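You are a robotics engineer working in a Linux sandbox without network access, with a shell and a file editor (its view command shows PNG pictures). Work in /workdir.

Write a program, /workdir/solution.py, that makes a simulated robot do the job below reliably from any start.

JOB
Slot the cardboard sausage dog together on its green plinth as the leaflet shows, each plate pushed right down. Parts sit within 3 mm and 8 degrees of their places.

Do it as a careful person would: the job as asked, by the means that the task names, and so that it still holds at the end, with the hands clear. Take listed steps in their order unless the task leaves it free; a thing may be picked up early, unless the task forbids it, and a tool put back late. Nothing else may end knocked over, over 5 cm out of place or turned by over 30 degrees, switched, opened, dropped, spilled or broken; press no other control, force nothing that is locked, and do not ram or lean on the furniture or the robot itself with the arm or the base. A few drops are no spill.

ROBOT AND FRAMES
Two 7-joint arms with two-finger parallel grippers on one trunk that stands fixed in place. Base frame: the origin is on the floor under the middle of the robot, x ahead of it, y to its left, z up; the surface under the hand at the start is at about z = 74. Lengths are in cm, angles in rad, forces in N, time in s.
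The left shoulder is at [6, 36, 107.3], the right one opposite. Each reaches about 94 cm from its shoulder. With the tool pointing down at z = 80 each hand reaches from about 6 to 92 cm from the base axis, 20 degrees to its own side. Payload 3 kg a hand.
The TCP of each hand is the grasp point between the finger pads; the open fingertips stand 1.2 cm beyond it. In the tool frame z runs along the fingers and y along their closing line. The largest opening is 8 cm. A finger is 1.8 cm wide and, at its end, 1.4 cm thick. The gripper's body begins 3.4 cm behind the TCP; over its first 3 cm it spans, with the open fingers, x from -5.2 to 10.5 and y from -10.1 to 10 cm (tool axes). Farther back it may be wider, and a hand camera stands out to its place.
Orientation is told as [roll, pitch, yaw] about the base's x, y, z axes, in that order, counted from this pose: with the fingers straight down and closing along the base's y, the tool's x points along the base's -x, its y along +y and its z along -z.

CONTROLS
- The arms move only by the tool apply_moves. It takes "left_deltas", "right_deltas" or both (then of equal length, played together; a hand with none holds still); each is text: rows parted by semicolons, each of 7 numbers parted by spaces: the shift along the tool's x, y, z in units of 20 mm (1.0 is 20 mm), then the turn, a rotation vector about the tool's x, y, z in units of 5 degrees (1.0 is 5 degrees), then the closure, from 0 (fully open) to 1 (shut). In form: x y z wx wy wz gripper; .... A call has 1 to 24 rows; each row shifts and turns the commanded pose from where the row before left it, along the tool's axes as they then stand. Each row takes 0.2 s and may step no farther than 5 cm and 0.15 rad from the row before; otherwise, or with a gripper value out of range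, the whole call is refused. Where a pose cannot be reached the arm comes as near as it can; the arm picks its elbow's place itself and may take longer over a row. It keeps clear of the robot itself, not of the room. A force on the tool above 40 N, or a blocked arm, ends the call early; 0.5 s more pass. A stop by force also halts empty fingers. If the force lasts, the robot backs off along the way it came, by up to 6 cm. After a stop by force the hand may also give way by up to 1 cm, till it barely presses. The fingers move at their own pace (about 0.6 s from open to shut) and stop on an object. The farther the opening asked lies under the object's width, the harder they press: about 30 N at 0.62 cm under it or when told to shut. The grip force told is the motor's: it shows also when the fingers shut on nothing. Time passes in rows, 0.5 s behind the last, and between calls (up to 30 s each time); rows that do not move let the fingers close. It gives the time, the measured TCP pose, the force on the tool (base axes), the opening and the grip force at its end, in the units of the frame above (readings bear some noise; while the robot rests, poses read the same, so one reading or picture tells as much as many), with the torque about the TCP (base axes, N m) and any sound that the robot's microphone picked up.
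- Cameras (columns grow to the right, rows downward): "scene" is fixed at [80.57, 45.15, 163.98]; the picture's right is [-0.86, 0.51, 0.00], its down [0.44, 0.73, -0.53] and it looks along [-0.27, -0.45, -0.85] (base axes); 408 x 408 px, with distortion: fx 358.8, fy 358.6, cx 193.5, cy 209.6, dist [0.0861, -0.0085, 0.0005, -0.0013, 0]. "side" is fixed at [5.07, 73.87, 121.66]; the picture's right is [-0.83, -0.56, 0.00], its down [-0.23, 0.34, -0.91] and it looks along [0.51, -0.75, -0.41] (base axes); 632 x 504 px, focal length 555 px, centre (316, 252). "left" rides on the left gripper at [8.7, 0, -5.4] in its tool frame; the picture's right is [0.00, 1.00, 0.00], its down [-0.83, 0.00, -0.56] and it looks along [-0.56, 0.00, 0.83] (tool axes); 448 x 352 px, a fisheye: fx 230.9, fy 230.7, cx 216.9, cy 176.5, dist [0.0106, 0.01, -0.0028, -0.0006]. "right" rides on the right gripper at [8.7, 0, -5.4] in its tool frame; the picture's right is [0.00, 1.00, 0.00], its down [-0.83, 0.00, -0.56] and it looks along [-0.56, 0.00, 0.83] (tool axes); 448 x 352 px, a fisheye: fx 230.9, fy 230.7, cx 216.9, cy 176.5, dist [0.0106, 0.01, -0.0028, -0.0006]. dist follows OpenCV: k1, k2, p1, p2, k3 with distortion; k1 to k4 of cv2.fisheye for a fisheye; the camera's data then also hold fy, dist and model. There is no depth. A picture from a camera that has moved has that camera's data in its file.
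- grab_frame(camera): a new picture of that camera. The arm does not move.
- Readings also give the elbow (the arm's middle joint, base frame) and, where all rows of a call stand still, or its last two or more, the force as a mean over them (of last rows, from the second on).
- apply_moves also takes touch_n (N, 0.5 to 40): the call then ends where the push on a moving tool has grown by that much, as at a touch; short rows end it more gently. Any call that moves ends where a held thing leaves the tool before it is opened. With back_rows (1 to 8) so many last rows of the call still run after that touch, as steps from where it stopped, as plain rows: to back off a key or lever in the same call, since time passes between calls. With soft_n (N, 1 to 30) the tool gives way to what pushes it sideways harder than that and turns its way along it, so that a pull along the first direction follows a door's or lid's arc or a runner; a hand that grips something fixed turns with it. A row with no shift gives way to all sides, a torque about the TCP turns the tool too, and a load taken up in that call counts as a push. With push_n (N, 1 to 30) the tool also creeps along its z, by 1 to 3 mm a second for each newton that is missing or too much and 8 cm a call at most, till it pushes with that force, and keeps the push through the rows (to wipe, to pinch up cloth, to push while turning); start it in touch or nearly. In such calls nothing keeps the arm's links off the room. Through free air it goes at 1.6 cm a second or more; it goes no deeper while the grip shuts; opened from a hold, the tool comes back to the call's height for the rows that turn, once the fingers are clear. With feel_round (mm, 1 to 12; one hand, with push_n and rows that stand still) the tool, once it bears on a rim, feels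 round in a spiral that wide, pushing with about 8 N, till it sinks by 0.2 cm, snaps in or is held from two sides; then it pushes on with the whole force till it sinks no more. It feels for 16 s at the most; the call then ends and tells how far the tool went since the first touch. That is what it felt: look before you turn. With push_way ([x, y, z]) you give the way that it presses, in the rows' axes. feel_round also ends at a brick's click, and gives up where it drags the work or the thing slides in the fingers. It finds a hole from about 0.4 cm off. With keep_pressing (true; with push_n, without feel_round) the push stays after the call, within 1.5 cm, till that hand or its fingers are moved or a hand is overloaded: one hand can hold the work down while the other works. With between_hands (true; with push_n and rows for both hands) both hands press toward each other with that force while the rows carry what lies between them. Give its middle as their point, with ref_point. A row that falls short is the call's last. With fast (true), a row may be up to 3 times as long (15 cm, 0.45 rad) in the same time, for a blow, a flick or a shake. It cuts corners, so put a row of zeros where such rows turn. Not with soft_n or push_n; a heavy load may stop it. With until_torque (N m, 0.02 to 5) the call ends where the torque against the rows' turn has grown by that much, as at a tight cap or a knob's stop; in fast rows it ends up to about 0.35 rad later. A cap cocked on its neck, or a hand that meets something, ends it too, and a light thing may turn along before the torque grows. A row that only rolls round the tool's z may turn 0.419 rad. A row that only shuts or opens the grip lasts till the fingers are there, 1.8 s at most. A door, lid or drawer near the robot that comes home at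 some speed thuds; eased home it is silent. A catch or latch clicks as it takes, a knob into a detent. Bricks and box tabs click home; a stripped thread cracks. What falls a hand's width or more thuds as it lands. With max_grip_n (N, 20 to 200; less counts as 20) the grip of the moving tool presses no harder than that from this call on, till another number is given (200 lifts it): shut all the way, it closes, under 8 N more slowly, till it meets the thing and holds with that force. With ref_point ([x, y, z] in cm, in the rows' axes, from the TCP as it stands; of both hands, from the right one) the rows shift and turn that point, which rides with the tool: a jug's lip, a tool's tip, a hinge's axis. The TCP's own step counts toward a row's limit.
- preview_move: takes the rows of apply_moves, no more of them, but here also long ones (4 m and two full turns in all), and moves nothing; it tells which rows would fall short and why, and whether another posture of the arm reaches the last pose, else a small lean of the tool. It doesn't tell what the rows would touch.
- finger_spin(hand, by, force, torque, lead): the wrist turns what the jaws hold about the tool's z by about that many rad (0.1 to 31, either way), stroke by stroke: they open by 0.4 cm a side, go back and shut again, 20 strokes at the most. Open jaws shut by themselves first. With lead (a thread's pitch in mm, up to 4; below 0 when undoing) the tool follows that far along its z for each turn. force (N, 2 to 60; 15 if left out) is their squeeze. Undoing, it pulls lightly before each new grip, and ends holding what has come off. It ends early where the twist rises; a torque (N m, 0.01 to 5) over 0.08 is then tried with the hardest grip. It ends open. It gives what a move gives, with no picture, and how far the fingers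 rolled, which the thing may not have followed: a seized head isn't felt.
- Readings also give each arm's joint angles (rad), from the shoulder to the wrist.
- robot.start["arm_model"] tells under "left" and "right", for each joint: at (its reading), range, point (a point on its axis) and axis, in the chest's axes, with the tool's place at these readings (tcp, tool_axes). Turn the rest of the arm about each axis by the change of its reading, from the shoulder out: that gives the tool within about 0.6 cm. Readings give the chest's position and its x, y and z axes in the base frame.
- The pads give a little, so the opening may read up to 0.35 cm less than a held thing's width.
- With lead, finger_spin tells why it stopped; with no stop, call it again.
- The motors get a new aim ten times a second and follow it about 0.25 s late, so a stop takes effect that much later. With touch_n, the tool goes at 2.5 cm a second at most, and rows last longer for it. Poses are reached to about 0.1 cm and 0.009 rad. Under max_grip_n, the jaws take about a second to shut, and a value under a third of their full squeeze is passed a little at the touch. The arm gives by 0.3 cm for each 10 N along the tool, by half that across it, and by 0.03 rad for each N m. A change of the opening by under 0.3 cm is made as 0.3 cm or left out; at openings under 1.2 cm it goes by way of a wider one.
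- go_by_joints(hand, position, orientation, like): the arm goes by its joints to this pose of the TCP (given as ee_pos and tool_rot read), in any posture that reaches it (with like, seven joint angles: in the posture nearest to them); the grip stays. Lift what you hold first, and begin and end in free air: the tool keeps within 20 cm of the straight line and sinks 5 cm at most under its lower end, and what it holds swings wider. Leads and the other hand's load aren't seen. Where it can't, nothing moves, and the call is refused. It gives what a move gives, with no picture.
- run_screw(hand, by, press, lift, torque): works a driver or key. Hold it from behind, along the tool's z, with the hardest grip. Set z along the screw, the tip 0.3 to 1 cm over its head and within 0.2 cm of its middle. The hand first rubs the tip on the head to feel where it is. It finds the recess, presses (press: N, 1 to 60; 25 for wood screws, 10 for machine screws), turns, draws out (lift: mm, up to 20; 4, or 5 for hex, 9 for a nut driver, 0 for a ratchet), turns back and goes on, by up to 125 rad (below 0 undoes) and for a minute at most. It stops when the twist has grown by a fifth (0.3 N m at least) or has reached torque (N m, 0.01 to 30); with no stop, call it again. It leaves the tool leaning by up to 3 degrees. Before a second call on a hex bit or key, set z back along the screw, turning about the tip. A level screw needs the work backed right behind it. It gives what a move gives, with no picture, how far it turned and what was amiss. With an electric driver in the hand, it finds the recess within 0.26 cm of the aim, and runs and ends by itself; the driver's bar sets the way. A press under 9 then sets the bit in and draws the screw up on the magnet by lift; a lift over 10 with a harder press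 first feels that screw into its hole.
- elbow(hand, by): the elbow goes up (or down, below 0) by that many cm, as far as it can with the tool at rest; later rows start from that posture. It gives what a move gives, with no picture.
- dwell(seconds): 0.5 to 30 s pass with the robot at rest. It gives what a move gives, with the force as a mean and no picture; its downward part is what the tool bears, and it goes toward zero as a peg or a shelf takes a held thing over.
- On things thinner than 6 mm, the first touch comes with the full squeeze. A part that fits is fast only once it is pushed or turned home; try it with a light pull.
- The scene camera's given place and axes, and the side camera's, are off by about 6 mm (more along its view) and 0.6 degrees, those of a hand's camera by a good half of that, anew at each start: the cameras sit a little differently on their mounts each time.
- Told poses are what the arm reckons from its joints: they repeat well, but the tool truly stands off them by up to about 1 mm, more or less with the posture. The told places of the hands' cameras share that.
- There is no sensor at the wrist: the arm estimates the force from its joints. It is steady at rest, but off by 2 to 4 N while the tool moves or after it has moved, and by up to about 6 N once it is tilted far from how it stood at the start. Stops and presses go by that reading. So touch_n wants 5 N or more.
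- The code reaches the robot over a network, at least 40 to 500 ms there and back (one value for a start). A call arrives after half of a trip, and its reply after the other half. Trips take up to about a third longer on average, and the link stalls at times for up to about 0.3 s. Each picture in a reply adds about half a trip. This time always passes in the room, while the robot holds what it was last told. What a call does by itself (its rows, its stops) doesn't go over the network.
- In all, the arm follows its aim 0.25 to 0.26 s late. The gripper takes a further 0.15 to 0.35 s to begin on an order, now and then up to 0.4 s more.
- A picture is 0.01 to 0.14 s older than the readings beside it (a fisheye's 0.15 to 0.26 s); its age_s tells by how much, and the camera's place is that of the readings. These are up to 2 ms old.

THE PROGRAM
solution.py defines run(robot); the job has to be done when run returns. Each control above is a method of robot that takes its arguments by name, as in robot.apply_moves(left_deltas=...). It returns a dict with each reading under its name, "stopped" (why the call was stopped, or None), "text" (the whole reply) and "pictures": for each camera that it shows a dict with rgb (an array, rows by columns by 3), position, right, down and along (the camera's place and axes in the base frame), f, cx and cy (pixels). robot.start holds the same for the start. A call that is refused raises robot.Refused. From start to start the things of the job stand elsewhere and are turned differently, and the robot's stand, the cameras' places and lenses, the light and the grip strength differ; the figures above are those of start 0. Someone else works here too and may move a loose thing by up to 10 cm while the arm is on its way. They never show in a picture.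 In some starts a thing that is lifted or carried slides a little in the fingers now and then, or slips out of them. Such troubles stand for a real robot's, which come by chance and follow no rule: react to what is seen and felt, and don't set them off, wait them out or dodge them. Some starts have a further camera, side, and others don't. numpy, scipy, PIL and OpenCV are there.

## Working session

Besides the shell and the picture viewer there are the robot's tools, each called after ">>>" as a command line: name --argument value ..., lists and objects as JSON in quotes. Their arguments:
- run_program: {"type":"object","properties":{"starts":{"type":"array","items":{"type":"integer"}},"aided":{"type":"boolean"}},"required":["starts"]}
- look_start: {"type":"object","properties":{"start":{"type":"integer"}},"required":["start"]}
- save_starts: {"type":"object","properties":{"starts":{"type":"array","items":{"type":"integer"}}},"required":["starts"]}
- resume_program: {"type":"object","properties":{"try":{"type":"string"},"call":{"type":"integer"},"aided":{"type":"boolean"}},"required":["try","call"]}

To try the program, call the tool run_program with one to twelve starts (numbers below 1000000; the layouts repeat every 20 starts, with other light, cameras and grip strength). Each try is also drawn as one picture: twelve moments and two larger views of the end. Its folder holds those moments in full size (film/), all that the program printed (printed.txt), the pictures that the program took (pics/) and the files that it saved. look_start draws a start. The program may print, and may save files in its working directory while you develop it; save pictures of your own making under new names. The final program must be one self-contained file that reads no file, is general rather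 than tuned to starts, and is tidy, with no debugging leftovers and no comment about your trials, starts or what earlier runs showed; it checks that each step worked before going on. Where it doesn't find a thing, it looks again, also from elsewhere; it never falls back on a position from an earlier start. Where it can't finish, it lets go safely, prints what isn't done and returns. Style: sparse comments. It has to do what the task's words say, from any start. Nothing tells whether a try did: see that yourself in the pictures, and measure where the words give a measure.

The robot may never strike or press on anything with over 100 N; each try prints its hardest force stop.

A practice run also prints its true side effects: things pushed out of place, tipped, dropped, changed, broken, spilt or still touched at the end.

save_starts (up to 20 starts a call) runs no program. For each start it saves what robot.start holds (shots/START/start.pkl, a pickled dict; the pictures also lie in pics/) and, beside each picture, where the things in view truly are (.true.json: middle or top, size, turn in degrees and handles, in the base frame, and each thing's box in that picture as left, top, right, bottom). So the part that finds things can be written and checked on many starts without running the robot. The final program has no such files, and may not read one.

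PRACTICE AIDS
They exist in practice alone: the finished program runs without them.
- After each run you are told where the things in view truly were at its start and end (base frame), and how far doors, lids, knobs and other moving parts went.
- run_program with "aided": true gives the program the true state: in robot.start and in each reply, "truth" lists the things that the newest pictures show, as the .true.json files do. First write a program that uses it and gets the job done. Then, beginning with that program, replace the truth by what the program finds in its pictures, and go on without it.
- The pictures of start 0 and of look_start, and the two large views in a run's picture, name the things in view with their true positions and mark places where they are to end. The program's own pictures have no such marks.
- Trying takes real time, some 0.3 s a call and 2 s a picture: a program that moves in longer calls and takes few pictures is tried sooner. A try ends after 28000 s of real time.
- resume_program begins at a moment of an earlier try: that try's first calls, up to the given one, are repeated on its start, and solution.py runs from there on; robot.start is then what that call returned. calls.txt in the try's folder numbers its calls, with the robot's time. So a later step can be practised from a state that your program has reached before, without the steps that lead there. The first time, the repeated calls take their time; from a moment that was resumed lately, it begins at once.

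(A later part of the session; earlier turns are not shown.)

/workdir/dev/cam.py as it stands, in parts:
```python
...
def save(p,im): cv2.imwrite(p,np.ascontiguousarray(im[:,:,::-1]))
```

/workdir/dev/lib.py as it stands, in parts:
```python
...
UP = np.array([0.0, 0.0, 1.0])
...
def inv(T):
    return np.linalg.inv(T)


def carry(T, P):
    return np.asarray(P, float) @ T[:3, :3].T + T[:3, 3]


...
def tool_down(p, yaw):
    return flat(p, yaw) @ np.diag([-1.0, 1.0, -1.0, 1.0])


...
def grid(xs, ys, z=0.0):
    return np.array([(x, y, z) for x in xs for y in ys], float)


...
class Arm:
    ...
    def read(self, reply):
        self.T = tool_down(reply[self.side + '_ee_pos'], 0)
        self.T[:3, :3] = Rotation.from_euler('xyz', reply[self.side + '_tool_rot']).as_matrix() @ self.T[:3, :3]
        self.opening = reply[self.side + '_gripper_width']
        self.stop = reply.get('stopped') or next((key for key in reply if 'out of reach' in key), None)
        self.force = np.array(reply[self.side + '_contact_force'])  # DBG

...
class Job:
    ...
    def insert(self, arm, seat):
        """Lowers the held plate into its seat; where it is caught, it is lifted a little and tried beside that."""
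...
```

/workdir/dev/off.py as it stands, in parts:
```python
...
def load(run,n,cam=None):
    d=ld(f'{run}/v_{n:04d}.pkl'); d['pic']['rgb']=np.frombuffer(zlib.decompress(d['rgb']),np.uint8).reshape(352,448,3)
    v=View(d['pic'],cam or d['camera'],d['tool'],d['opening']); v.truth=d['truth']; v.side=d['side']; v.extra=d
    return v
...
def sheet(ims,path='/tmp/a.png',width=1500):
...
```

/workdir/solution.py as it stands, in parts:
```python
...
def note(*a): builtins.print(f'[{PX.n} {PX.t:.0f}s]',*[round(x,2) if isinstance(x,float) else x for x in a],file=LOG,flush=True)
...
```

```bash
cd /workdir; cat src/c_find.py dev/harness.py dev/t_full.py dev/mk.sh dev/res.sh
```

```text
# ---------------------------------------------------------------- finding

class Survey:
    """Colour likeness over the table top, level by level, averaged over several views."""
    STEP = 0.3
    XS, YS = np.arange(28, 96, STEP), np.arange(-54, 66, STEP)

    def __init__(self, views, heights, colours, known=(), alike=False):
        clear = [v.clear_of(known) for v in views]
        X, Y = np.meshgrid(self.XS, self.YS, indexing='ij')
        self.like = {c: np.zeros((len(heights), *X.shape), np.float32) for c in colours}
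        for k, z in enumerate(heights):
            P, total = np.stack([X, Y, 0 * X + z], -1), 0.7 if alike else 0.02
            for v, mask in zip(views, clear):
                uv = v.project(P)
                d2 = (P - v.eye) ** 2
                weight = np.minimum(900 / d2.sum(-1), 1) if alike else 2000 * (d2[..., 0] + 4) / d2.sum(-1) ** 2
                weight = weight * v.sample(mask, uv)
                total = total + weight
                for c in colours:
                    self.like[c][k] += weight * v.sample(v.like(c), uv) ** (3 if alike and c != 'cream' else 1)
            for c in colours:
                self.like[c][k] /= total

    def best(self, colour, pattern, yaws, count):
        """The best places (score, x, y, yaw) of a pattern of rows (x, y, level, weight)."""
        pad = int(np.hypot(pattern[:, 0], pattern[:, 1]).max() / self.STEP) + 2
        like = np.pad(self.like[colour], ((0, 0), (pad, pad), (pad, pad)))
        nx, ny = len(self.XS), len(self.YS)
        top, turn = np.full((nx, ny), -1, np.float32), np.zeros((nx, ny))
        for yaw in yaws:
            cells = np.round(pattern[:, :2] @ flat((0, 0, 0), yaw)[:2, :2].T / self.STEP).astype(int) + pad
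            score = np.zeros((nx, ny), np.float32)
            for (i, j), k, w in zip(cells, pattern[:, 2].astype(int), pattern[:, 3].astype(np.float32)):
                score += w * like[k, i:i + nx, j:j + ny]
            turn[score > top] = yaw
            top = np.maximum(top, score)
        out = []
        for _ in range(count):
            i, j = np.unravel_index(top.argmax(), top.shape)
            out.append((top[i, j], self.XS[i], self.YS[j], turn[i, j]))
            top[max(i - 6, 0):i + 7, max(j - 6, 0):j + 7] = -1
        return [c for c in out if c[0] > 0.12]


def signed(rows, inside, outside):
    weight = inside / inside.sum() - outside / outside.sum()
    return np.c_[rows, weight][weight != 0]


def find_board(views, shape, top, others):
    hx, hy = shape.size[:2] / 2
    P = grid(np.linspace(-hx - 0.8, hx + 0.8, 23), (-hy - 0.8, 0.7 - hy, -hy / 3, hy / 3, hy - 0.7, hy + 0.8))
    inside = (abs(P[:, 0]) < hx) & (abs(P[:, 1]) < hy)
    survey = Survey(views, [top], [shape.colour])
    for _, x, y, yaw in survey.best(shape.colour, signed(P, inside, ~inside), np.radians(np.arange(-180, 0, 3)), 2):
        board = Part(shape, flat((x, y, top), yaw))
        if fit(views, [board], (1, 1, 1, 0.01, 0.01, 0.1), others, (8, 5, 3, 2, 2)) > 0.35:
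            board.T = flat(board.p, yaw_of(board.T))
            return board
    return None


LEVELS = np.arange(1.4, 10.1, 0.5)
STANDING = (0.5, 0.15, 0.5, 0.02, 0.1, 0.005)


def coloured_places(survey, shape, yaws, count):
    """Where the colour of a standing plate fills its outline and not the ring around it."""
    step = 0.9 if shape is BODY else 0.4
    xs = np.arange(shape.low[0] - 1, shape.outline[:, 0].max() + 1.2, step)
    x, level = (a.ravel() for a in np.meshgrid(xs, np.arange(len(LEVELS))))
    ring = np.linspace(0, 2 * np.pi, 12, endpoint=False)
    P, ring = np.c_[x, LEVELS[level] - 0.4][:, None], np.c_[np.cos(ring), np.sin(ring)]
    inside = shape.covers(P + 0.2 * ring).all(1)
    outside = shape.covers(P + 1.0 * ring).any(1) & ~shape.covers(P + 0.45 * ring).any(1)
    return survey.best(shape.colour, signed(np.c_[x, 0 * x, level], inside, outside), yaws, count)


def vacant_places(plates):
    """Places in the racks that are not accounted for: the fourth corners of three neighbouring plates."""
    taken, out = [p.p for p in plates], []
    for plate in plates:
        near = [q - plate.p for q in taken[:len(plates)] if 3 < np.linalg.norm(q - plate.p) < 10]
        for u, w in combinations(near, 2):
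            p = plate.p + u + w
            if abs(u @ w) < 10 and all(np.linalg.norm(p - q) > 3 for q in taken):
                taken.append(p)
                out.append((0, *p[:2], yaw_of(plate.T)))
    return out


def places_along(grooves, near):
    """Places in the grooves, close to a point."""
    places = [(0, *carry(T, (x, 0, 0))[:2], yaw_of(T)) for T in grooves for x in np.arange(-4.4, 4.4, 0.55)]
    return [p for p in places if np.linalg.norm(p[1:3] - near[:2]) < 10]


def confirm(views, shape, places, foot, count, others, least=0.6):
    """Up to count plates of a shape whose outlines show at the given places (score, x, y, yaw)."""
    ranked, found = [], []
    for score, x, y, yaw in places:
        part = Part(shape, upright((x, y, foot), yaw), sunk=1.2)
        near = sorted((v for v in views if faces(v, part) and len(v.outline(part)[0]) > 20),
                      key=lambda v: np.linalg.norm(v.eye - part.p))[:3]
        if near and (seen := fit(near, [part], STANDING, others, (3, 2, 1.5))) > least:
            ranked.append((score + seen, part))
    for _, part in sorted(ranked, key=lambda r: -r[0]):
        if len(found) < count and all(np.linalg.norm((part.p - o.p)[:2]) > 2.5 for o in [*others, *found]):
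            found.append(part)
    return found


def stray_poses(like, origin, shape):
    """Poses in which a plate fills a volume of colour likeness best, found by climbing from random ones."""
    rng = np.random.default_rng(0)
    points = np.vstack([rng.choice(shape.face, 60), rng.choice(shape.ring(0.6), 40)]) - shape.centre
    weights = np.repeat([1 / 60, -0.8 / 40], [60, 40])
    like = np.pad(like.transpose(1, 2, 0), 1)

    def score(p, R):
        cells = ((p[:, None] + points @ R.as_matrix().transpose(0, 2, 1) - origin) / Survey.STEP + 1.5).astype(int)
        return like[tuple(np.clip(cells, 0, np.array(like.shape) - 1).T)].T @ weights

    cells = np.argwhere(like > 0.6 * like.max())
    if not len(cells):
        return []
    R = Rotation.random(60000, rng)
    p = origin + Survey.STEP * (rng.choice(cells, len(R)) - 1) - R.apply(rng.choice(points[:60], len(R)))
    best, radius = score(p, R), np.linalg.norm(points, axis=1).mean()
    for count, size in zip(np.geomspace(8000, 300, 120).astype(int), np.geomspace(0.7, 0.1, 120)):
        keep = np.argsort(-best)[:count]
        p, R, best = p[keep], R[keep], best[keep]
        q = p + rng.normal(0, size / 2, p.shape)
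        S = R * Rotation.from_rotvec(rng.normal(0, size / np.array([2.5, radius, radius]), p.shape))
        new = score(q, S)
        better = new > best
        p[better], best[better] = q[better], new[better]
        R = Rotation.from_quat(np.where(better[:, None], S.as_quat(), R.as_quat()))
    out = []
    for i in np.argsort(-best):
        T = pose(p[i], R[i].as_rotvec())
        if best[i] > 0.1 and all(np.linalg.norm(p[i] - X[:3, 3]) > 2 or abs(T[:3, 2] @ X[:3, 2]) < 0.9 for X in out):
            out.append(T)
            note('   cand', best[i], T[:3, 3], T[:3, 2]) if len(out) < 7 else 0  # DBG
    return [T @ pose(-shape.centre) for T in out[:6]]


def fit_stray(views, part, others, reaches):
    frame = part.T @ pose(part.shape.centre)
    return fit(views, [part], (0.5, 0.5, 0.5, 0.15, 0.15, 0.15), others, reaches, frame)


def evidence(views, part, others):
    """The agreement of the views with a plate, counting for less where little of it shows."""
    return agreement(views, [part], others) * min(shown(views, part, others) / len(part.shape.points), 1)


def find_stray(views, shape, floor, others, likely=()):
    """A plate that is at one of the likely poses, or stands, leans or lies anywhere; or None."""
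    for T in likely:
        part = Part(shape, T, stray=True)
        fit_stray(views, part, others, (4, 2, 1.5))
        note('   likely', evidence(views, part, others))  # DBG
        if evidence(views, part, others) > 0.65:
            return part
    heights = floor + np.arange(0.2, 17, Survey.STEP)
    like = Survey(views, heights, [shape.colour], others, alike=True).like[shape.colour]
    ranked = []
    for T in stray_poses(like, np.array([Survey.XS[0], Survey.YS[0], heights[0]]), shape):
        for k in range(1 if shape is BODY else 8):
            part = Part(shape, T @ about(shape.centre, k * np.pi / 4 * UP), stray=True)
            fit_stray(views, part, others, (8, 5, 3, 2))
            ranked.append((evidence(views, part, others), part))
        note('   fits', np.array([r[0] for r in ranked[-8:]]))  # DBG
        if max(r[0] for r in ranked) > 0.75:
            break
    seen, part = max(ranked, key=lambda r: r[0], default=(0, None))
    if seen > 0.4:
        fit_stray(views, part, others, (10, 6, 3, 2))
        if evidence(views, part, others) > (0.62 if shape is MUZZLE else 0.55):
            return part
    return None


def calibrate(views, plinth):
    """Finds how the camera sits from views of the plinth and of the shut fingers; gives the worst view's share."""
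    camera, shut = views[0].camera, next(v for v in views if v.opening < 0.3)
    along = np.linspace(-0.6, 0.6, 12)
    pads = [(0.9, y, 0.95) for y in along] + [(0.9, 0.86 * s, z) for s in (1, -1) for z in along]
    pads, outward = carry(shut.tool, pads), np.repeat([(0.0, -1.0), (1.0, 0.0), (-1.0, 0.0)], len(along), 0)
    x = np.r_[camera.mount, plinth.p, yaw_of(plinth.T)]
    prior = np.r_[0.4, 0.4, 0.5, 0.01, 0.01, 0.01]

    def put(x):
        camera.mount, plinth.T = x[:6], flat(x[6:9], x[9])

    for reach in (14, 9, 5, 3, 2, 1.5):
        put(x)
        matches = [v.match(plinth, (), reach) for v in views]
        uv = shut.project(pads)
        offset, ok = shut.find_edges(uv, outward, reach + 3, sign=1)
        edges = uv + offset[:, None] * outward
        ok[len(along):] &= reach <= 5

        def errors(x):
            put(x)
            return np.concatenate([*(misfit(v, plinth.T, m) for v, m in zip(views, matches)),
                                   np.sum((shut.project(pads) - edges) * outward, 1)[ok], 0.3 * x[:6] / prior])

        x = least_squares(errors, x, loss='cauchy', f_scale=reach / 4, x_scale=np.r_[prior, 1, 1, 1, 0.1]).x
    put(x)
    return min(agreement([v], [plinth]) for v in views)

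import pickle,time,base64,zlib,copyreg,io,traceback
np.set_printoptions(precision=2,suppress=True,linewidth=200)
SHAPES={s.name:s for s in (*KIT,PLINTH,HOLDER)}
class Proxy:
    def __init__(s,r,n=0): s.r=r; s.n=n; s.start=r.start; s.Refused=r.Refused; s.truth={}; s.t=0
    def __getattr__(s,k):
        f=getattr(s.r,k)
        def g(**kw):
            s.n+=1; out=f(**kw); s.t=out.get('t',s.t)
            if out.get('truth'): s.truth=out['truth']
            if out.get('sound'): builtins.print('   SOUND',s.n,out['sound'],file=LOG,flush=True)
            return out
        return g
PX=None; VIEWS=[]; LOG=None
import builtins
def note(*a): builtins.print(f'[{PX.n} {PX.t:.0f}s]',*[round(x,2) if isinstance(x,float) else x for x in a],file=LOG,flush=True)
class Pk(pickle.Pickler):
    def persistent_id(s,o):
        if isinstance(o,(Plate,Board)): return o.name
        if isinstance(o,Proxy): return 'robot'
        if isinstance(o,Seat) and o in SEATS: return f'seat{SEATS.index(o)}'
        return None
    def reducer_override(s,o):
        if type(o).__name__ in('Job','Arm','Camera','Part','View'): return (Obj,(type(o).__name__,),o.__dict__)
        return NotImplemented
def Obj(n): return object.__new__(globals()[n])
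class Up(pickle.Unpickler):
    def persistent_load(s,n): return PX if n=='robot' else SEATS[int(n[4:])] if n[:4]=='seat' else SHAPES[n]
    def find_class(s,m,n): return Obj if n=='Obj' else super().find_class(m,n)
def dump(o,name):
    import sys,types
    m=sys.modules.setdefault(Obj.__module__,types.ModuleType(Obj.__module__)); m.Obj=Obj
    with open(name,'wb') as f: Pk(f).dump(o)
def checkpoint(J): dump((J,PX.n),f'ck_{PX.n:04d}.pkl'); note('checkpoint',len(J.dog)); until(J)
def until(J):
    if len(J.dog)>=globals().get('UNTIL',99): globals()['UNTIL']=99; raise Enough('until')
def restore(robot,blob):
    global PX,LOG
    LOG=open('log.txt','w'); PX=Proxy(robot); J,PX.n=Up(io.BytesIO(base64.b64decode(blob))).load()
    for a in J.arms: a.read(robot.start)
    return J
def begin(robot):
    global PX,LOG
    if 'BLOB' in globals(): return restore(robot,BLOB)
    LOG=open('log.txt','w'); PX=Proxy(robot); return Job(PX)
_look=Arm.look
def look(arm):
    v=_look(arm)
    dump(dict(pic={**v.picture,'rgb':None},rgb=zlib.compress(np.asarray(v.picture['rgb'],np.uint8).tobytes()),tool=v.tool,opening=v.opening,side=arm.side,truth=PX.truth,camera=v.camera),f'v_{PX.n:04d}.pkl')
    return v
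Arm.look=look
def true_of(part,T=None):
    sh=part.shape
    if not PX.truth or sh is HOLDER: return None,None
    mid=(0,0,-.7) if sh is PLINTH else (*((sh.outline.min(0)+sh.outline.max(0))/2),0)
    c=carry(part.T if T is None else T,mid); ts=[t for t in PX.truth if sh.name in t['name']]
    if not ts: return None,None
    t=min(ts,key=lambda t:np.linalg.norm(t['centre']-c))
    return t,t['centre']-c
def truth(arm,part,label='  true-est'):
    t,d=true_of(part)
    if t: note(label,part.shape.name,d,'dyaw',round((t['yaw']-np.degrees(yaw_of(part.T))+90)%180-90,1),'tilt',t['tilt'])
def gap(arm,host,seat):
    t,d=true_of(arm.load,arm.T@arm.load.held); th,dh=true_of(host)
    if t and th: note('    held true-est',d,'tilt',t['tilt'],'minus host',d-dh)
def setback_seen(J,t):
    note('SETBACK',str(t)[:110],t.place); checkpoint(J)
    if 'chaos' not in str(t): CH['extra']+=1
    if CH['extra']>CH['most']: raise Enough('stuck')
class Enough(BaseException): pass
CH=dict(p={},n=0,max=0,armed=None,rng=None,extra=0,most=4)
_take=Job.take; _move=Arm.move; _shelve=Job.shelve
def take(J,arm,part):
    if CH['max']:
        if CH['n']>=CH['max'] and CH.get('stop'): raise Enough('all recovered')
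        if CH['n']<CH['max'] and CH['rng'].random()<CH['p'].get(part.shape,CH['p'][None]): CH['armed']=(part,int(CH['rng'].integers(0,12)))
    _take(J,arm,part)
    if CH['armed']: CH['live']=True
def move(arm,*goals,stride=4.0,rest=0,**o):
    if CH.get('live') and arm.load and goals and 'touch_n' not in o:
        path=arm.steps(goals,stride); k=int(CH['rng'].integers(0,len(path))); CH['armed']=None; CH['live']=False; CH['n']+=1
        part=arm.load; rows=[]
        path=(path+[path[-1]]*3)[:k+3]
        for i,T in enumerate(path):
            d=inv(arm.aim)@T; arm.aim=T
            rows.append(' '.join(f'{v:.5f}' for v in (*d[:3, 3] / 2, *np.degrees(turn_of(d)) / 5, 1 if i<k else 0.8)))
        for i in range(-(-len(rows)%24),len(rows),24): arm.read(arm.robot.apply_moves(**{arm.side+'_deltas':'; '.join(rows[max(i,0):i+24])}))
        arm.aim=arm.T; arm.load=None; arm.closure=0.8
        raise Trouble(f'chaos: dropped {part.shape.name} at row {k}',path[-2][:3,3])
    return _move(arm,*goals,stride=stride,rest=rest,**o)
Job.take=take; Arm.move=move

def run(robot):
    J=begin(robot)
    if 'SETUP' in globals():
        CH['rng']=np.random.default_rng(int(abs(np.sum(robot.start['left_joint angles']))*1e4)+SEED); CH.update(SETUP)
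    import builtins; g=globals(); g['print']=lambda *a,**k: None
    try:
        if 'BLOB' in g: J.recover(Trouble('resumed',g.get('PLACE')))
        r='DONE' if J.build() else 'GAVE UP'
        J.withdraw(); J.left.look()
    except BaseException as e:
        r=repr(e)[:150]; note('EXC',repr(e),'' if isinstance(e,Enough) else traceback.format_exc()[-900:]); checkpoint(J)
    builtins.print(r,len(J.dog),PX.n,round(PX.t),'drops',CH['n'])
    for t in PX.truth: note(t)
#!/bin/bash
cd /workdir; cat src/*.py > dev/lib.py; cat src/*.py "$@" > solution.py; python3 -c "import solution"
#!/bin/bash
# res.sh RUN_startK call 'extra python'
cd /workdir; printf -v n %04d $2; echo "BLOB='$(base64 -w0 runs/$1/ck_$n.pkl)'" > /tmp/blob.py; echo "$3" >> /tmp/blob.py; dev/mk.sh dev/harness.py /tmp/blob.py dev/t_full.py
```

```bash
cd /workdir; cat src/b_vision.py | sed -n 1,200p; cat dev/lg.sh dev/ev.sh dev/ed.py; ls runs/026_start111 | head -30
```

```text
# ---------------------------------------------------------------- seeing

def log_colour(rgb):
    x = np.log(np.maximum(rgb, 0) + 12.0)
    return np.stack([x[..., 0] - x[..., 1], x[..., 2] - x[..., 1], x.mean(-1)], -1)


class Camera:
    """What is known of a hand's camera: its told place, how it sits off that, and the mat's colour in it."""

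    def __init__(self, picture, tool):
        self.place = carry(inv(tool), picture['position'])
        self.mount = np.zeros(6)
        self.mat = None


class View:
    def __init__(self, picture, camera, tool, opening):
        self.picture, self.camera, self.tool, self.opening = picture, camera, tool, opening
        self.rgb = np.asarray(picture['rgb'], np.float32)
        self.told_eye = carry(tool, camera.place)
        self.told_axes = np.array([picture[k] for k in ('right', 'down', 'along')], float)
        self.colours = log_colour(cv2.GaussianBlur(self.rgb, (0, 0), 0.7))
        self.maps = {}
        c = self.colours
        mat = c[(c[..., 0] < -0.03) & (c[..., 1] > 0) & (c[..., 1] < 0.3) & (c[..., 2] > 3.9)]
        self.mat = np.median(mat, 0) if len(mat) > 4000 else camera.mat
        if self.mat is None:
            self.mat = np.array([-0.08, 0.06, np.median(c[..., 2])])
        if camera.mat is None and len(mat) > 4000:
            camera.mat = self.mat
        self.clear = self.clear_of_hand()

    @property
    def eye(self):
        return self.told_eye + self.camera.mount[:3] @ self.told_axes

    @property
    def axes(self):
        return Rotation.from_rotvec(self.camera.mount[3:]).as_matrix() @ self.told_axes

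    def project(self, P):
        q = (P - self.eye) @ self.axes.T
        pic, k = self.picture, self.picture['dist']
        r = np.hypot(q[..., 0], q[..., 1]) + 1e-9
        a = np.minimum(np.arctan2(r, q[..., 2]), 1.5)
        a2 = a * a
        s = a * (1 + a2 * (k[0] + a2 * (k[1] + a2 * (k[2] + a2 * k[3])))) / r
        return np.stack([pic['f'] * q[..., 0] * s + pic['cx'], pic['fy'] * q[..., 1] * s + pic['cy']], -1)

    def clear_of_hand(self):
        h, w = self.rgb.shape[:2]
        clear = np.zeros((h, w), np.float32)
        cv2.circle(clear, (w // 2, h // 2), int(0.53 * w), 1, -1)
        clear[:4] = clear[-24:] = clear[:, :4] = clear[:, -4:] = 0
        bar = self.project(carry(self.tool, grid([3.2], np.arange(-12, 13), -3.4)))
        cv2.fillPoly(clear, [np.vstack([bar, (w, h), (0, h)]).round().astype(np.int32)], 0)
        for side in (1, -1):
            for stations in (((1.35, -0.06, 1.6), (-1.1, -0.06, 1.9)), ((-0.6, 0.5, 1.9), (-3.6, 0.8, 3.4))):
                corners = [(x, side * (self.opening / 2 + y), z)
                           for z, *ys in stations for y in ys for x in (-1.15, 1.15)]
                hull = cv2.convexHull(self.project(carry(self.tool, corners)).round().astype(np.int32))
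                cv2.fillConvexPoly(clear, hull, 0)
        return clear

    def clear_of(self, plates):
        clear = self.clear.copy()
        for part, z in product(plates, (-0.25, 0, 0.25)):
            ring = self.project(part.hull + z * part.T[:3, 2]).round().astype(np.int32)
            cv2.fillPoly(clear, [ring], 0)
            cv2.polylines(clear, [ring], True, 0, 2)
        return clear

    def like(self, colour):
        if colour not in self.maps:
            mean, spread = COLOURS[colour]
            d2 = np.sum(((self.colours - self.mat - mean) / spread) ** 2, -1)
            self.maps[colour] = (1 / (1 + (d2 / 5) ** 2)).astype(np.float32)
        return self.maps[colour]

    @staticmethod
    def sample(image, uv, how=cv2.INTER_LINEAR):
        grid = uv.astype(np.float32).reshape(-1, 2)
        n = len(grid)
        grid = np.vstack([grid, np.zeros((-n % 512 + 512, 2), np.float32)]).reshape(-1, 512, 2)
        out = cv2.remap(image, grid, None, how, borderValue=0)
        return out.reshape(-1, *image.shape[2:])[:n].reshape(*uv.shape[:-1], *image.shape[2:])

    def outline(self, part, others=()):
        """The part's silhouette points that should show: in its own frame, in the picture, and their normals."""
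        P, T, N = part.shape.edges(carry(inv(part.T), self.eye))
        keep = P[:, 1] > part.sunk if part.sunk else np.ones(len(P), bool)
        P, T, N = P[keep], T[keep], N[keep]
        uv = self.project(carry(part.T, P))
        t = self.project(carry(part.T, P + 0.01 * T)) - uv
        length = np.linalg.norm(t, axis=1) + 1e-9
        n = np.c_[-t[:, 1], t[:, 0]] / length[:, None]
        n *= np.sign(np.sum(n * (self.project(carry(part.T, P + 0.01 * N)) - uv), 1))[:, None]
        keep = (self.sample(self.clear, uv) > 0.99) & (length > 0.015)
        beside = carry(part.T, P + 0.04 * N)
        for other in (part, *(o for o in others if o is not part)):
            back = inv(other.T)
            keep &= ~other.shape.hides(carry(back, beside), carry(back, self.eye))
        return P[keep], uv[keep], n[keep]

    def find_edges(self, uv, n, reach, colour=None, sign=0):
        """The offset of the best colour step along each normal, and whether there is one."""
        d = np.arange(-reach - 3, reach + 3.01, 0.5)
        line = uv[:, None] + d[None, :, None] * n[:, None]
        t = np.c_[-n[:, 1], n[:, 0]][:, None]
        profile = sum(self.sample(self.rgb, line + k * t, cv2.INTER_CUBIC) for k in (-0.8, 0, 0.8)) / 3
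        slope = 2 * gaussian_filter1d(profile, 1.4, axis=1, order=1)
        step = np.linalg.norm(slope, axis=2)
        good = (abs(d) <= reach) & (step > 2.5) & (step >= np.roll(step, 1, 1)) & (step > np.roll(step, -1, 1))
        score = np.sqrt(step) * np.exp(-0.5 * (d / reach) ** 2)
        if sign:
            good &= sign * slope.sum(2) > 0
        if colour:
            like = self.sample(self.like(colour), line)
            inner, outer = np.roll(like, 4, 1), np.roll(like, -4, 1)
            good &= inner > 0.2
            score *= inner * (1.3 - outer)
            if colour in ('plinth', 'wood'):
                good &= (outer < 0.3) | (slope.sum(2) < 0)
            if colour == 'cream':
                good &= step > 0.06 * profile.mean(2)
        i, rows = np.clip((score * good).argmax(1), 1, len(d) - 2), np.arange(len(uv))
        a, b, c = (step[rows, i + k] for k in (-1, 0, 1))
        return d[i] + 0.25 * (a - c) / np.minimum(a - 2 * b + c, -1e-6), good[rows, i]

    def match(self, part, others, reach):
        """Silhouette points, the picture's edges next to them, their normals, and how many should show."""
        P, uv, n = self.outline(part, others)
        if not len(P):
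            return P, uv, n, 0
        offset, ok = self.find_edges(uv, n, reach, part.shape.colour)
        return P[ok], (uv + offset[:, None] * n)[ok], n[ok], len(P)


def misfit(view, T, match):
    P, uv, n, _ = match
    return np.sum((view.project(carry(T, P)) - uv) * n, 1)


def faces(view, part):
    """Whether the view shows the part from the side; edge on, its outline is not to be trusted."""
    eye = carry(inv(part.T), view.eye)
    return abs(eye[2]) > 0.2 * np.linalg.norm(eye)


def match_all(views, parts, others, reach):
    return [(v, p, v.match(p, [*parts, *others], reach)) for v in views for p in parts if faces(v, p)]


def agreement(views, parts, others=()):
    """The share of the parts' silhouettes that the pictures bear out."""
    matches = match_all(views, parts, others, 2)
    hits = sum(np.sum(abs(misfit(v, p.T, m)) < 1.0) for v, p, m in matches)
    return hits / max(sum(m[3] for _, _, m in matches), 25)


def shown(views, part, others):
    """How many points of the part's outline the views should show from close by."""
    return sum(len(v.outline(part, others)[0]) for v in views if faces(v, part) and np.linalg.norm(v.eye - part.p) < 35)


def fit(views, parts, spread, others=(), reaches=(5, 3, 2, 1.5), frame=None):
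    """Moves the parts as one onto the pictures' edges; spread is the freedom along and about the frame's axes."""
    frame = parts[0].T if frame is None else frame
    starts = {p: inv(frame) @ p.T for p in parts}
    spread, x = np.array(spread, float), np.zeros(6)

    def placed(x):
        return frame @ pose(x[:3] * spread[:3], x[3:] * spread[3:])

    for reach in reaches:
        matches = match_all(views, parts, others, reach)

        def errors(x):
            T = placed(x)
            return np.concatenate([[], *(misfit(v, T @ starts[p], m) for v, p, m in matches)])

        for _ in range(4):
            r = errors(x)
            J = np.stack([(errors(x + 1e-3 * e) - r) / 1e-3 for e in np.eye(6)], 1)
            w = 1.5 / (1 + (r / (0.3 * reach)) ** 2)
            x = x - np.linalg.solve(J.T @ (J * w[:, None]) + np.eye(6), J.T @ (w * r) + x)
        for p in parts:
            p.T = placed(x) @ starts[p]
    return agreement(views, parts, others)
#!/bin/bash
# lg.sh run [tail n] [width] [extra filter]
sed 's/array//g; s/np.float64//g; s/stopped in row.*/STOP/' runs/$1/log.txt | grep -v "checkpoint\|'name'\|cand\|fits\|likely\|held true\|${4:-XXXX}" | sed 's/  */ /g' | cut -c1-${3:-150} | tail -n ${2:-30}
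#!/bin/bash
# ev.sh RUN: recovery events, compact
for d in runs/$1_*; do echo "== ${d##*/} $(tail -n1 $d/printed.txt)"; grep "SETBACK\|BUG\| grip \|nudge \|found\|lay flat\|handed\|Error" $d/log.txt | sed -E 's/^\[([0-9]+) [0-9]+s\] */\1 /; s/ plate//g; s/array//g; s/  */ /g; s/\[ /[/g; s/SETBACK chaos: dropped (.*) at row.*/\nDROP \1/; s/(found [a-z ]*\[[^]]*\]) \[[^]]* ([-0-9.]+) ?\] \[[^]]* ([-0-9.]+) ?\]/\1 u\2 n\3/; s/grip (l|r)[a-z]* .*(faces|edges|sides).*/\1:\2/; s/lay flat.*/flat/; s/handed.*/handed/; s/nudge .*/NUDGE/; s/([0-9]+\.[0-9])[0-9]/\1/g' | cut -c1-110 | tr '\n' ' ' | sed -E 's/[0-9]+ +DROP/\n DROP/g; s/ [0-9]+ ((l|r):|flat|handed)/ \1/g'; echo; done
A,B,C,D,E=[f'/workdir/src/{n}.py' for n in ('a_shapes','b_vision','c_find','d_arm','e_job')]
H='/workdir/dev/harness.py'
def sub(f,a,b):
    s=open(f).read(); assert s.count(a)==1,(f,a[:60],s.count(a)); open(f,'w').write(s.replace(a,b))
def between(f,a,b,new):
    s=open(f).read(); assert s.count(a)==1,(a,s.count(a)); i=s.index(a); j=s.index(b,i); open(f,'w').write(s[:i]+new+s[j:])
calls.txt
ck_0034.pkl
ck_0066.pkl
ck_0078.pkl
ck_0103.pkl
ck_0129.pkl
ck_0154.pkl
ck_0177.pkl
film
film.png
log.txt
pics
printed.txt
solution.py
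v_0002.pkl
v_0004.pkl
v_0006.pkl
v_0008.pkl
v_0010.pkl
v_0012.pkl
v_0014.pkl
v_0016.pkl
v_0018.pkl
v_0021.pkl
v_0023.pkl
v_0025.pkl
v_0027.pkl
v_0029.pkl
v_0031.pkl
v_0033.pkl
```

```bash
cd /workdir; grep -n -B6 -A6 "down -1" runs/026_start111/log.txt | cut -c1-220 | head -60; tail -5 runs/026_start111/calls.txt | cut -c1-300
```

```text
22-[88 142s]    fits [0.87 0.26 0.21 0.25 0.46 0.26 0.19 0.26]
23-[88 142s] found leg plate [71.45 -6.15 74.74] [ 0.42  0.91 -0.02] [ 0.04 -0.    1.  ]
24-[88 142s]   true-est leg plate [-0.05 -0.05  0.06] dyaw -0.3 tilt 90
25-[93 157s] rescue right leg plate 0.73 [71.5  -6.18 74.82] [ 0.44  0.9  -0.03] [0.06 0.   1.  ]
26-[93 157s]   true-est leg plate [-0.1  -0.02 -0.02] dyaw 1.0 tilt 90
27-[94 157s]   grip right leg plate edges [72.09 -4.98 75.69] [ 0.  0. -1.] 0.86 6.71
28:[100 164s]   down -1.5 None
29-[103 169s] SETBACK the fingers missed the leg plate [ 69.58 -10.13  74.93]
30-[103 169s] checkpoint 1
31-[118 195s] rescue right leg plate 0.73 [71.51 -6.18 74.81] [ 0.43  0.9  -0.02] [ 0.06 -0.    1.  ]
32-[118 195s]   true-est leg plate [-0.11 -0.02 -0.01] dyaw 0.7 tilt 90
33-[119 195s]   grip right leg plate edges [72.1  -4.97 75.67] [ 0.  0. -1.] 0.86 6.71
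34:[126 202s]   down -1.56 None
35-[129 207s] SETBACK the fingers missed the leg plate [ 69.61 -10.14  74.91]
36-[129 207s] checkpoint 1
37-[144 234s] rescue right leg plate 0.72 [71.47 -6.17 74.8 ] [ 0.43  0.9  -0.02] [ 0.06 -0.01  1.  ]
38-[144 234s]   true-est leg plate [-0.07 -0.03 -0.  ] dyaw 0.7 tilt 90
39-[145 234s]   grip right leg plate edges [72.06 -4.96 75.66] [ 0.  0. -1.] 0.86 6.71
40:[151 240s]   down -1.54 None
41-[154 246s] SETBACK the fingers missed the leg plate [ 69.57 -10.13  74.9 ]
42-[154 246s] checkpoint 1
43-[169 272s] rescue right leg plate 0.72 [71.46 -6.15 74.86] [ 0.44  0.9  -0.03] [ 0.07 -0.    1.  ]
44-[169 272s]   true-est leg plate [-0.06 -0.05 -0.06] dyaw 1.2 tilt 90
45-[170 272s]   grip right leg plate edges [72.06 -4.95 75.69] [ 0.  0. -1.] 0.85 6.71
46:[174 277s]   down -1.5 None
47-[177 282s] SETBACK the fingers missed the leg plate [ 69.53 -10.09  75.  ]
48-[177 282s] checkpoint 1
49-[177 282s] EXC Enough('stuck') 
50-[177 282s] checkpoint 1
51-[177 282s] {'name': 'green plinth', 'centre': [64.4, 3.3, 75.3], 'size': [25.0, 9.0, 1.4], 'yaw': -99.0, 'tilt': 0, 'foot_top_z': [74.6, 76.0]}
52-[177 282s] {'name': 'body plate', 'centre': [51.9, 5.1, 79.8], 'size': [37.0, 0.4, 9.2], 'yaw': -86.0, 'tilt': 0, 'foot_top_z': [75.2, 84.4]}
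173 276.2 s apply_moves
174 277.0 s apply_moves
175 279.8 s apply_moves
176 281.4 s apply_moves
177 282.2 s apply_moves
```

```bash
cd /workdir; ls runs | sed 's/_start.*//' | uniq -c | tr '\n' ' '; echo; grep -H -B3 "slipped out" runs/*/log.txt runs/*/printed.txt 2>/dev/null | grep -v "true-est\|checkpoint" | sed 's/array//g; s/  */ /g; s/runs.//; s/.log.txt//; s/.printed.txt//' | cut -c1-150 | head -70
```

```text
      1 002       1 003       1 004       1 005       5 006       1 007       1 008       1 009       1 010       1 011       1 012       1 013      12 014       4 015       4 016       1 017      12 018       1 019      12 020       1 021       1 022       1 023       1 024       6 025      10 026 
018_start5-[324 513s] take left muzzle plate 0.93 [ 0.01 -0.02 0.08] [ 0.47 -0.02 0. ]
018_start5:[329 525s] EXC Dropped('the muzzle plate slipped out of the fingers', <<run_path>.Part object at 0x7effcea7da90>) t(seat) @ inv(part.held),
--
018_start5- if not self.move(*goals, **options):
018_start5- ~~~~~~~~~^^^^^^^^^^^^^^^^^^^
018_start5- File "solution.py", line 626, in move
018_start5: raise Dropped(f'the {part.shape.name} slipped out of the fingers', part)
018_start5:<run_path>.Dropped: ('the muzzle plate slipped out of the fingers', <<run_path>.Part object at 0x7effcea7da90>)
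--
025_start0-[297 475s] take left head plate 0.94 [ 0.01 -0.01 0.23] [0.96 0.99 0.02]
025_start0:[302 487s] SETBACK the head plate slipped out of the fingers [69.63 28.16 85.16]
--
025_start16-[157 260s] take right red rib 0.89 [0.07 0.19 0.12] [ 0.1 -0.95 0.02]
025_start16:[165 275s] SETBACK the red rib slipped out of the fingers [ 62.93 -25.42 94.67]
--
025_start6-[213 360s] take left yellow rib 0.94 [ 0.01 -0.07 -0.06] [ 0.71 0.29 -0.01]
025_start6:[220 375s] SETBACK the yellow rib slipped out of the fingers [54.13 15.97 92.48]
--
026_start108-[221 433s] down -0.08 None
026_start108-[222 435s] shut 5.52
026_start108-[225 443s] lay flat [68.7 14.36 0. ] [ 0. 0. -1.] 4.71 1.9
026_start108:[227 446s] SETBACK the leg plate slipped out of the fingers [68.47 14.51 81.43]
--
026_start108-[1014 2052s] grip right leg plate edges [65.91 -8.87 77.08] [ 0. 0. -1.] 1.54 7.01
026_start108-[1022 2065s] down -0.14 None
026_start108-[1023 2067s] shut 5.52
026_start108:[1024 2072s] SETBACK the leg plate slipped out of the fingers [65.9 -8.86 78.28]
--
018_start5:FAILED at 12 329 Dropped('the muzzle plate slipped out of the fingers', <<run_path>.Part object at 0x7effcea7da90>)
```

```bash
cd /workdir; cat > dev/clean.sh <<'E'
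#!/bin/bash
cd /workdir; cat src/*.py | grep -v '# DBG' > solution.py; python3 -c "import solution"; python3 -m pyflakes solution.py 2>/dev/null; awk 'length>120{print FILENAME": "FNR" long"}' solution.py; grep -n "note(\|truth\|checkpoint" solution.py; wc -l solution.py
E
chmod +x dev/clean.sh; dev/clean.sh; cp -r src dev/src_026
```

```text
solution.py: 1506 long
1672 solution.py
```

>>> run_program --starts '[202,207,213]'

```text
start 202: the program ran to its end; ended at 734 s after 415 calls; force stops 0; side effects: none; picture: runs/027_start202/film.png
truly, at the start (base frame, cm): green plinth middle [61.1, 8.0, 75.3], turned -93.0 degrees; body plate middle [46.3, 11.0, 79.8], turned -93.0 degrees; leg plate middle [68.9, 43.0, 79.4], turned -93.0 degrees; leg plate middle [65.4, -14.9, 79.4], turned -93.0 degrees; red rib middle [60.9, 34.6, 78.2], turned -93.0 degrees; yellow rib middle [53.6, 35.1, 77.9], turned -93.0 degrees; red rib middle [57.5, -23.2, 78.2], turned -93.0 degrees; yellow rib middle [50.1, -22.8, 77.9], turned -93.0 degrees; blue rib middle [43.2, -13.6, 77.7], turned -93.0 degrees; yellow rib middle [42.7, -22.4, 77.9], turned -93.0 degrees; blue rib middle [50.6, -14.0, 77.7], turned -93.0 degrees; green collar middle [61.5, 43.4, 78.4], turned -93.0 degrees; head plate middle [68.3, 34.2, 77.7], turned -93.0 degrees; muzzle plate middle [46.2, 35.5, 77.0], turned -93.0 degrees; nose plate middle [46.7, 44.3, 76.5], turned -93.0 degrees; ear plate middle [54.1, 43.9, 78.2], turned -93.0 degrees
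truly, at the end (base frame, cm): green plinth middle [61.0, 7.0, 75.3], turned -94.0 degrees; body plate middle [61.3, 10.1, 83.4], turned -94.0 degrees; leg plate middle [61.7, 16.6, 79.4], turned -4.0 degrees; leg plate middle [60.3, -2.6, 79.4], turned 176.0 degrees; red rib middle [61.6, 14.2, 81.0], turned -4.0 degrees; yellow rib middle [61.4, 11.8, 81.0], turned -4.0 degrees; red rib middle [61.2, 9.4, 81.0], turned 176.0 degrees; yellow rib middle [60.7, 2.2, 81.0], turned 176.0 degrees; blue rib middle [60.9, 4.6, 81.0], turned 176.0 degrees; yellow rib middle [61.1, 7.0, 81.0], turned 176.0 degrees; blue rib middle [60.5, -0.1, 81.0], turned 176.0 degrees; green collar middle [61.9, 19.0, 82.8], turned -4.0 degrees; head plate middle [62.1, 21.8, 85.9], turned -5.0 degrees; muzzle plate middle [62.3, 25.0, 84.9], turned -4.0 degrees; nose plate middle [62.5, 27.4, 85.2], turned -4.0 degrees; ear plate middle [64.1, 21.6, 86.2], turned -95.0 degrees
The dog is complete.

start 207: the program ran to its end; ended at 678 s after 406 calls; force stops 0; side effects: none; picture: runs/027_start207/film.png
truly, at the start (base frame, cm): green plinth middle [60.8, 9.3, 75.3], turned -92.0 degrees; body plate middle [45.9, 12.0, 79.8], turned -92.0 degrees; leg plate middle [67.8, 44.4, 79.4], turned -92.0 degrees; leg plate middle [65.5, -13.5, 79.4], turned -92.0 degrees; red rib middle [60.1, 35.9, 78.2], turned -92.0 degrees; yellow rib middle [52.7, 36.2, 77.9], turned -92.0 degrees; red rib middle [57.7, -22.0, 78.2], turned -92.0 degrees; yellow rib middle [50.3, -21.7, 77.9], turned -92.0 degrees; blue rib middle [43.3, -12.6, 77.7], turned -92.0 degrees; yellow rib middle [42.9, -21.4, 77.9], turned -92.0 degrees; blue rib middle [50.7, -12.9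, 77.7], turned -92.0 degrees; green collar middle [60.4, 44.7, 78.4], turned -92.0 degrees; head plate middle [67.5, 35.6, 77.7], turned -92.0 degrees; muzzle plate middle [45.3, 36.5, 77.0], turned -92.0 degrees; nose plate middle [45.7, 45.3, 76.5], turned -92.0 degrees; ear plate middle [53.1, 45.0, 78.2], turned -92.0 degrees
truly, at the end (base frame, cm): green plinth middle [60.7, 8.4, 75.3], turned -92.0 degrees; body plate middle [60.9, 11.5, 83.4], turned -92.0 degrees; leg plate middle [61.2, 18.0, 79.4], turned -2.0 degrees; leg plate middle [60.4, -1.2, 79.4], turned 178.0 degrees; red rib middle [61.1, 15.6, 81.0], turned -2.0 degrees; yellow rib middle [61.0, 13.2, 81.0], turned -2.0 degrees; red rib middle [60.9, 10.8, 81.0], turned 178.0 degrees; yellow rib middle [60.7, 3.6, 81.0], turned 177.0 degrees; blue rib middle [60.7, 6.0, 81.0], turned 178.0 degrees; yellow rib middle [60.8, 8.4, 81.0], turned 178.0 degrees; blue rib middle [60.5, 1.2, 81.0], turned 177.0 degrees; green collar middle [61.3, 20.4, 82.8], turned -2.0 degrees; head plate middle [61.4, 23.2, 85.9], turned -3.0 degrees; muzzle plate middle [61.6, 26.4, 84.9], turned -2.0 degrees; nose plate middle [61.7, 28.8, 85.2], turned -2.0 degrees; ear plate middle [63.4, 23.1, 86.2], turned -93.0 degrees
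The dog is complete.

start 213: the program ran to its end; ended at 786 s after 441 calls; force stops 0; side effects: none; picture: runs/027_start213/film.png
truly, at the start (base frame, cm): green plinth middle [69.8, 9.2, 75.3], turned 106.0 degrees; body plate middle [53.9, 7.1, 79.8], turned -95.0 degrees; leg plate middle [77.3, 38.5, 79.4], turned -95.0 degrees; leg plate middle [72.2, -19.3, 79.4], turned -95.0 degrees; red rib middle [69.2, 30.4, 78.2], turned -95.0 degrees; yellow rib middle [61.8, 31.0, 77.9], turned -95.0 degrees; red rib middle [64.1, -27.4, 78.2], turned -95.0 degrees; yellow rib middle [56.7, -26.7, 77.9], turned -95.0 degrees; blue rib middle [50.1, -17.3, 77.7], turned -95.0 degrees; yellow rib middle [49.3, -26.1, 77.9], turned -95.0 degrees; blue rib middle [57.5, -18.0, 77.7], turned -95.0 degrees; green collar middle [69.9, 39.2, 78.4], turned -95.0 degrees; head plate middle [76.5, 29.7, 77.7], turned -95.0 degrees; muzzle plate middle [54.4, 31.7, 77.0], turned -95.0 degrees; nose plate middle [55.2, 40.5, 76.5], turned -95.0 degrees; ear plate middle [62.6, 39.8, 78.2], turned -95.0 degrees
truly, at the end (base frame, cm): green plinth middle [69.6, 5.5, 75.3], turned 114.0 degrees; body plate middle [68.5, 8.4, 83.4], turned -66.0 degrees; leg plate middle [65.8, 14.3, 79.4], turned 24.0 degrees; leg plate middle [73.6, -3.2, 79.4], turned -156.0 degrees; red rib middle [66.8, 12.2, 81.0], turned 24.0 degrees; yellow rib middle [67.8, 10.0, 81.0], turned 24.0 degrees; red rib middle [68.8, 7.8, 81.0], turned -156.0 degrees; yellow rib middle [71.7, 1.2, 81.0], turned -156.0 degrees; blue rib middle [70.7, 3.4, 81.0], turned -156.0 degrees; yellow rib middle [69.8, 5.6, 81.0], turned -156.0 degrees; blue rib middle [72.6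, -1.0, 81.0], turned -157.0 degrees; green collar middle [64.9, 16.5, 82.8], turned 24.0 degrees; head plate middle [63.7, 19.1, 85.9], turned 24.0 degrees; muzzle plate middle [62.5, 22.0, 84.9], turned 24.0 degrees; nose plate middle [61.5, 24.2, 85.2], turned 24.0 degrees; ear plate middle [65.5, 19.9, 86.2], turned -66.0 degrees
The dog is complete.
```

```bash
cd /workdir; cp solution.py dev/fallback_027.py; cat dev/off.py dev/pic.py; ls shots | tr '\n' ' '; python3 -c "
from PIL import Image
ims=[Image.open(f'shots/{k}/pics/000_scene.png').resize((612,612)) for k in (2,8)]
W=Image.new('RGB',(1224,612)); [W.paste(i,(612*k,0)) for k,i in enumerate(ims)]; W.save('/tmp/a.png')"
```

```text
import json,sys,glob,os,pickle
sys.path.insert(0,'/workdir/dev')
from lib import *
from PIL import Image
np.set_printoptions(precision=3,suppress=True,linewidth=200)
import zlib,lib,time
lib.note=print
SHAPES={s.name:s for s in (*KIT,PLINTH,HOLDER)}
def Obj(n): return object.__new__(getattr(lib,n))
class Up(pickle.Unpickler):
    def persistent_load(s,n): return None if n=='robot' else {} if n=='reply' else SEATS[int(n[4:])] if n[:4]=='seat' else SHAPES[n]
    def find_class(s,m,n): return Obj if n=='Obj' else super().find_class(m,n)
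def ld(p): return Up(open(p,'rb')).load()
def load(run,n,cam=None):
    d=ld(f'{run}/v_{n:04d}.pkl'); d['pic']['rgb']=np.frombuffer(zlib.decompress(d['rgb']),np.uint8).reshape(352,448,3)
    v=View(d['pic'],cam or d['camera'],d['tool'],d['opening']); v.truth=d['truth']; v.side=d['side']; v.extra=d
    return v
def overlay(v,parts,others=(),S=4,box=None,extra=None,margin=15,reach=2):
    im=cv2.resize(np.clip(v.rgb*1.4,0,255).astype(np.uint8),None,fx=S,fy=S,interpolation=cv2.INTER_CUBIC); al=[]
    for p in parts:
        P,uv,n=v.outline(p,others); al.append(uv)
        for q in uv: cv2.circle(im,tuple(((q+.5)*S-.5).round().astype(int).tolist()),1,(255,255,255),-1)
        m=v.match(p,others,reach)
        for q in m[1]: cv2.circle(im,tuple(((q+.5)*S-.5).round().astype(int).tolist()),1,(255,0,255),-1)
    if extra is not None:
        al.append(extra)
        for q in extra: cv2.circle(im,tuple(((q+.5)*S-.5).round().astype(int).tolist()),1,(0,255,255),-1)
    if box is None:
        a=np.vstack(al); box=(*np.maximum(a.min(0)-margin,0).astype(int),*(a.max(0)+margin).astype(int))
    return im[box[1]*S:box[3]*S,box[0]*S:box[2]*S]
def sheet(ims,path='/tmp/a.png',width=1500):
    x=y=h=0; pos=[]
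    for m in ims:
        if x and x+m.shape[1]>width: x=0;y+=h+4;h=0
        pos.append((x,y)); x+=m.shape[1]+4; h=max(h,m.shape[0])
    W=np.zeros((y+h,max(p[0]+m.shape[1] for p,m in zip(pos,ims)),3),np.uint8)
    for (x,y),m in zip(pos,ims): W[y:y+m.shape[0],x:x+m.shape[1]]=m
    Image.fromarray(W).save(path)
import sys; sys.path.insert(0,'/workdir/dev')
from off import *
ims=[]
for a in sys.argv[1:]:
    run,n=a.split(':'); run='runs/'+run
    ns=[int(f[-8:-4]) for f in sorted(glob.glob(run+'/v_*.pkl'))]; n=min(ns,key=lambda k:abs(k-int(n)))
    im=np.clip(load(run,n).rgb*1.25,0,255).astype(np.uint8).copy(); cv2.putText(im,f'{run[-3:]}:{n}',(5,20),0,0.6,(255,255,255),2); ims.append(im)
sheet(ims,width=1400)
0 1 10 11 12 13 14 15 16 17 18 19 2 3 4 5 6 7 8 9 
```

View /tmp/a.png

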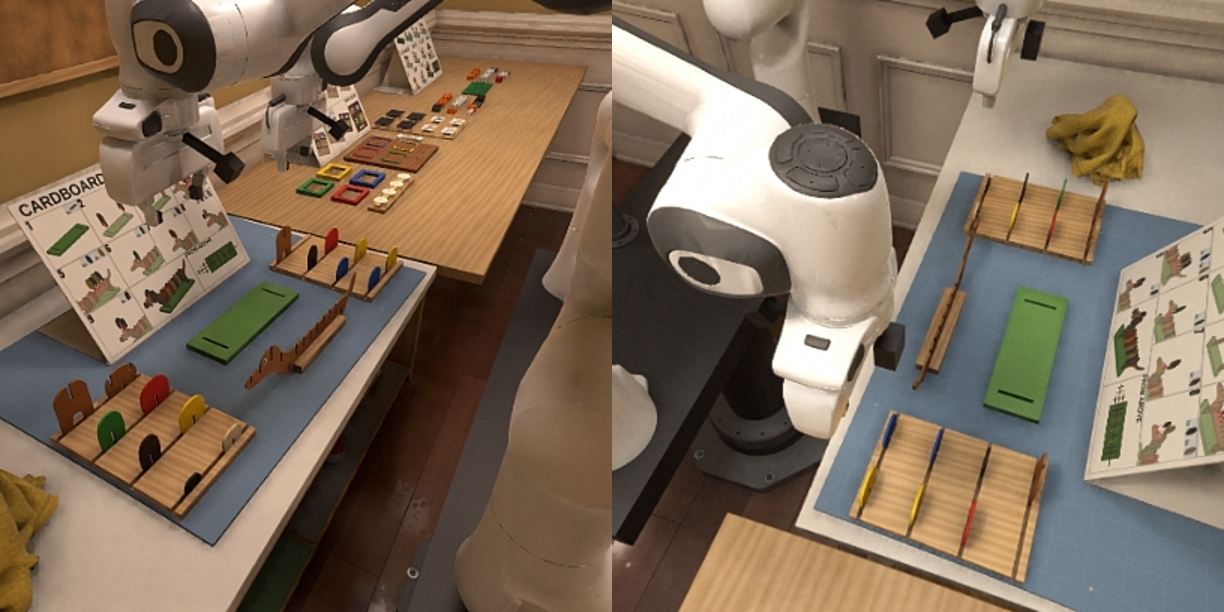

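```bash
cd /workdir; cat > /tmp/t.py <<'E'
import sys; sys.path.insert(0,'/workdir/dev')
from off import *
ims=[]
for k in range(20):
    st=pickle.load(open(f'shots/{k}/start.pkl','rb'))
    for cam in ('scene','side'):
        pic=st['pictures'].get(cam)
        if pic is None: continue
        for side in ('left','right'):
            T=tool_down(st[side+'_ee_pos'],0); T[:3,:3]=Rotation.from_euler('xyz',st[side+'_tool_rot']).as_matrix()@T[:3,:3]
            e=carry(inv(T),pic['position']); e=e/np.linalg.norm(e)
            def pr(P):
                q=(carry(T,P)-pic['position'])@np.array([pic[k] for k in('right','down','along')]).T
                return cv2.projectPoints(q,np.zeros(3),np.zeros(3),np.array([[pic['f'],0,pic['cx']],[0,pic.get('fy',pic['f']),pic['cy']],[0,0,1.]]),np.array(pic.get('dist',[0]*5),float))[0][:,0]
            c=pr([(0,0,-6)])[0]; h,w=pic['rgb'].shape[:2]
            if 60<c[0]<w-60 and 50<c[1]<h-50 and abs(e[1])>0.75: ims.append((abs(e[1])*pic['f']/np.linalg.norm(T[:3,3]-pic['position']),k,cam,side,pic,T,e))
ims.sort(key=lambda r:-r[0]); out=[]
for s,k,cam,side,pic,T,e in ims[:3]:
    print(k,cam,side,e,s); S=3
    im=cv2.resize(pic['rgb'],None,fx=S,fy=S,interpolation=cv2.INTER_CUBIC)
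    G=pr(grid(np.arange(-6,12,2),[0]).repeat(9,0)+np.tile(np.outer(np.arange(-16,2,2),UP),(9,1)))
    for q in G: cv2.circle(im,tuple((q*S).astype(int).tolist()),2,(255,0,255),-1)
    cv2.circle(im,tuple((pr([(0,0,0)])[0]*S).astype(int).tolist()),4,(0,255,0),-1)
    a=np.maximum(G.min(0)*S-30,0).astype(int); b=(G.max(0)*S+30).astype(int); out.append(im[a[1]:b[1],a[0]:b[0]])
sheet(out)
E
python3 /tmp/t.py
```

```text
15 side right [ 0.496 -0.868 -0.016] 9.844267191121428
13 side right [-0.495 -0.848 -0.19 ] 7.585641250727165
10 side left [ 0.272 -0.96  -0.069] 6.279343015018619
```

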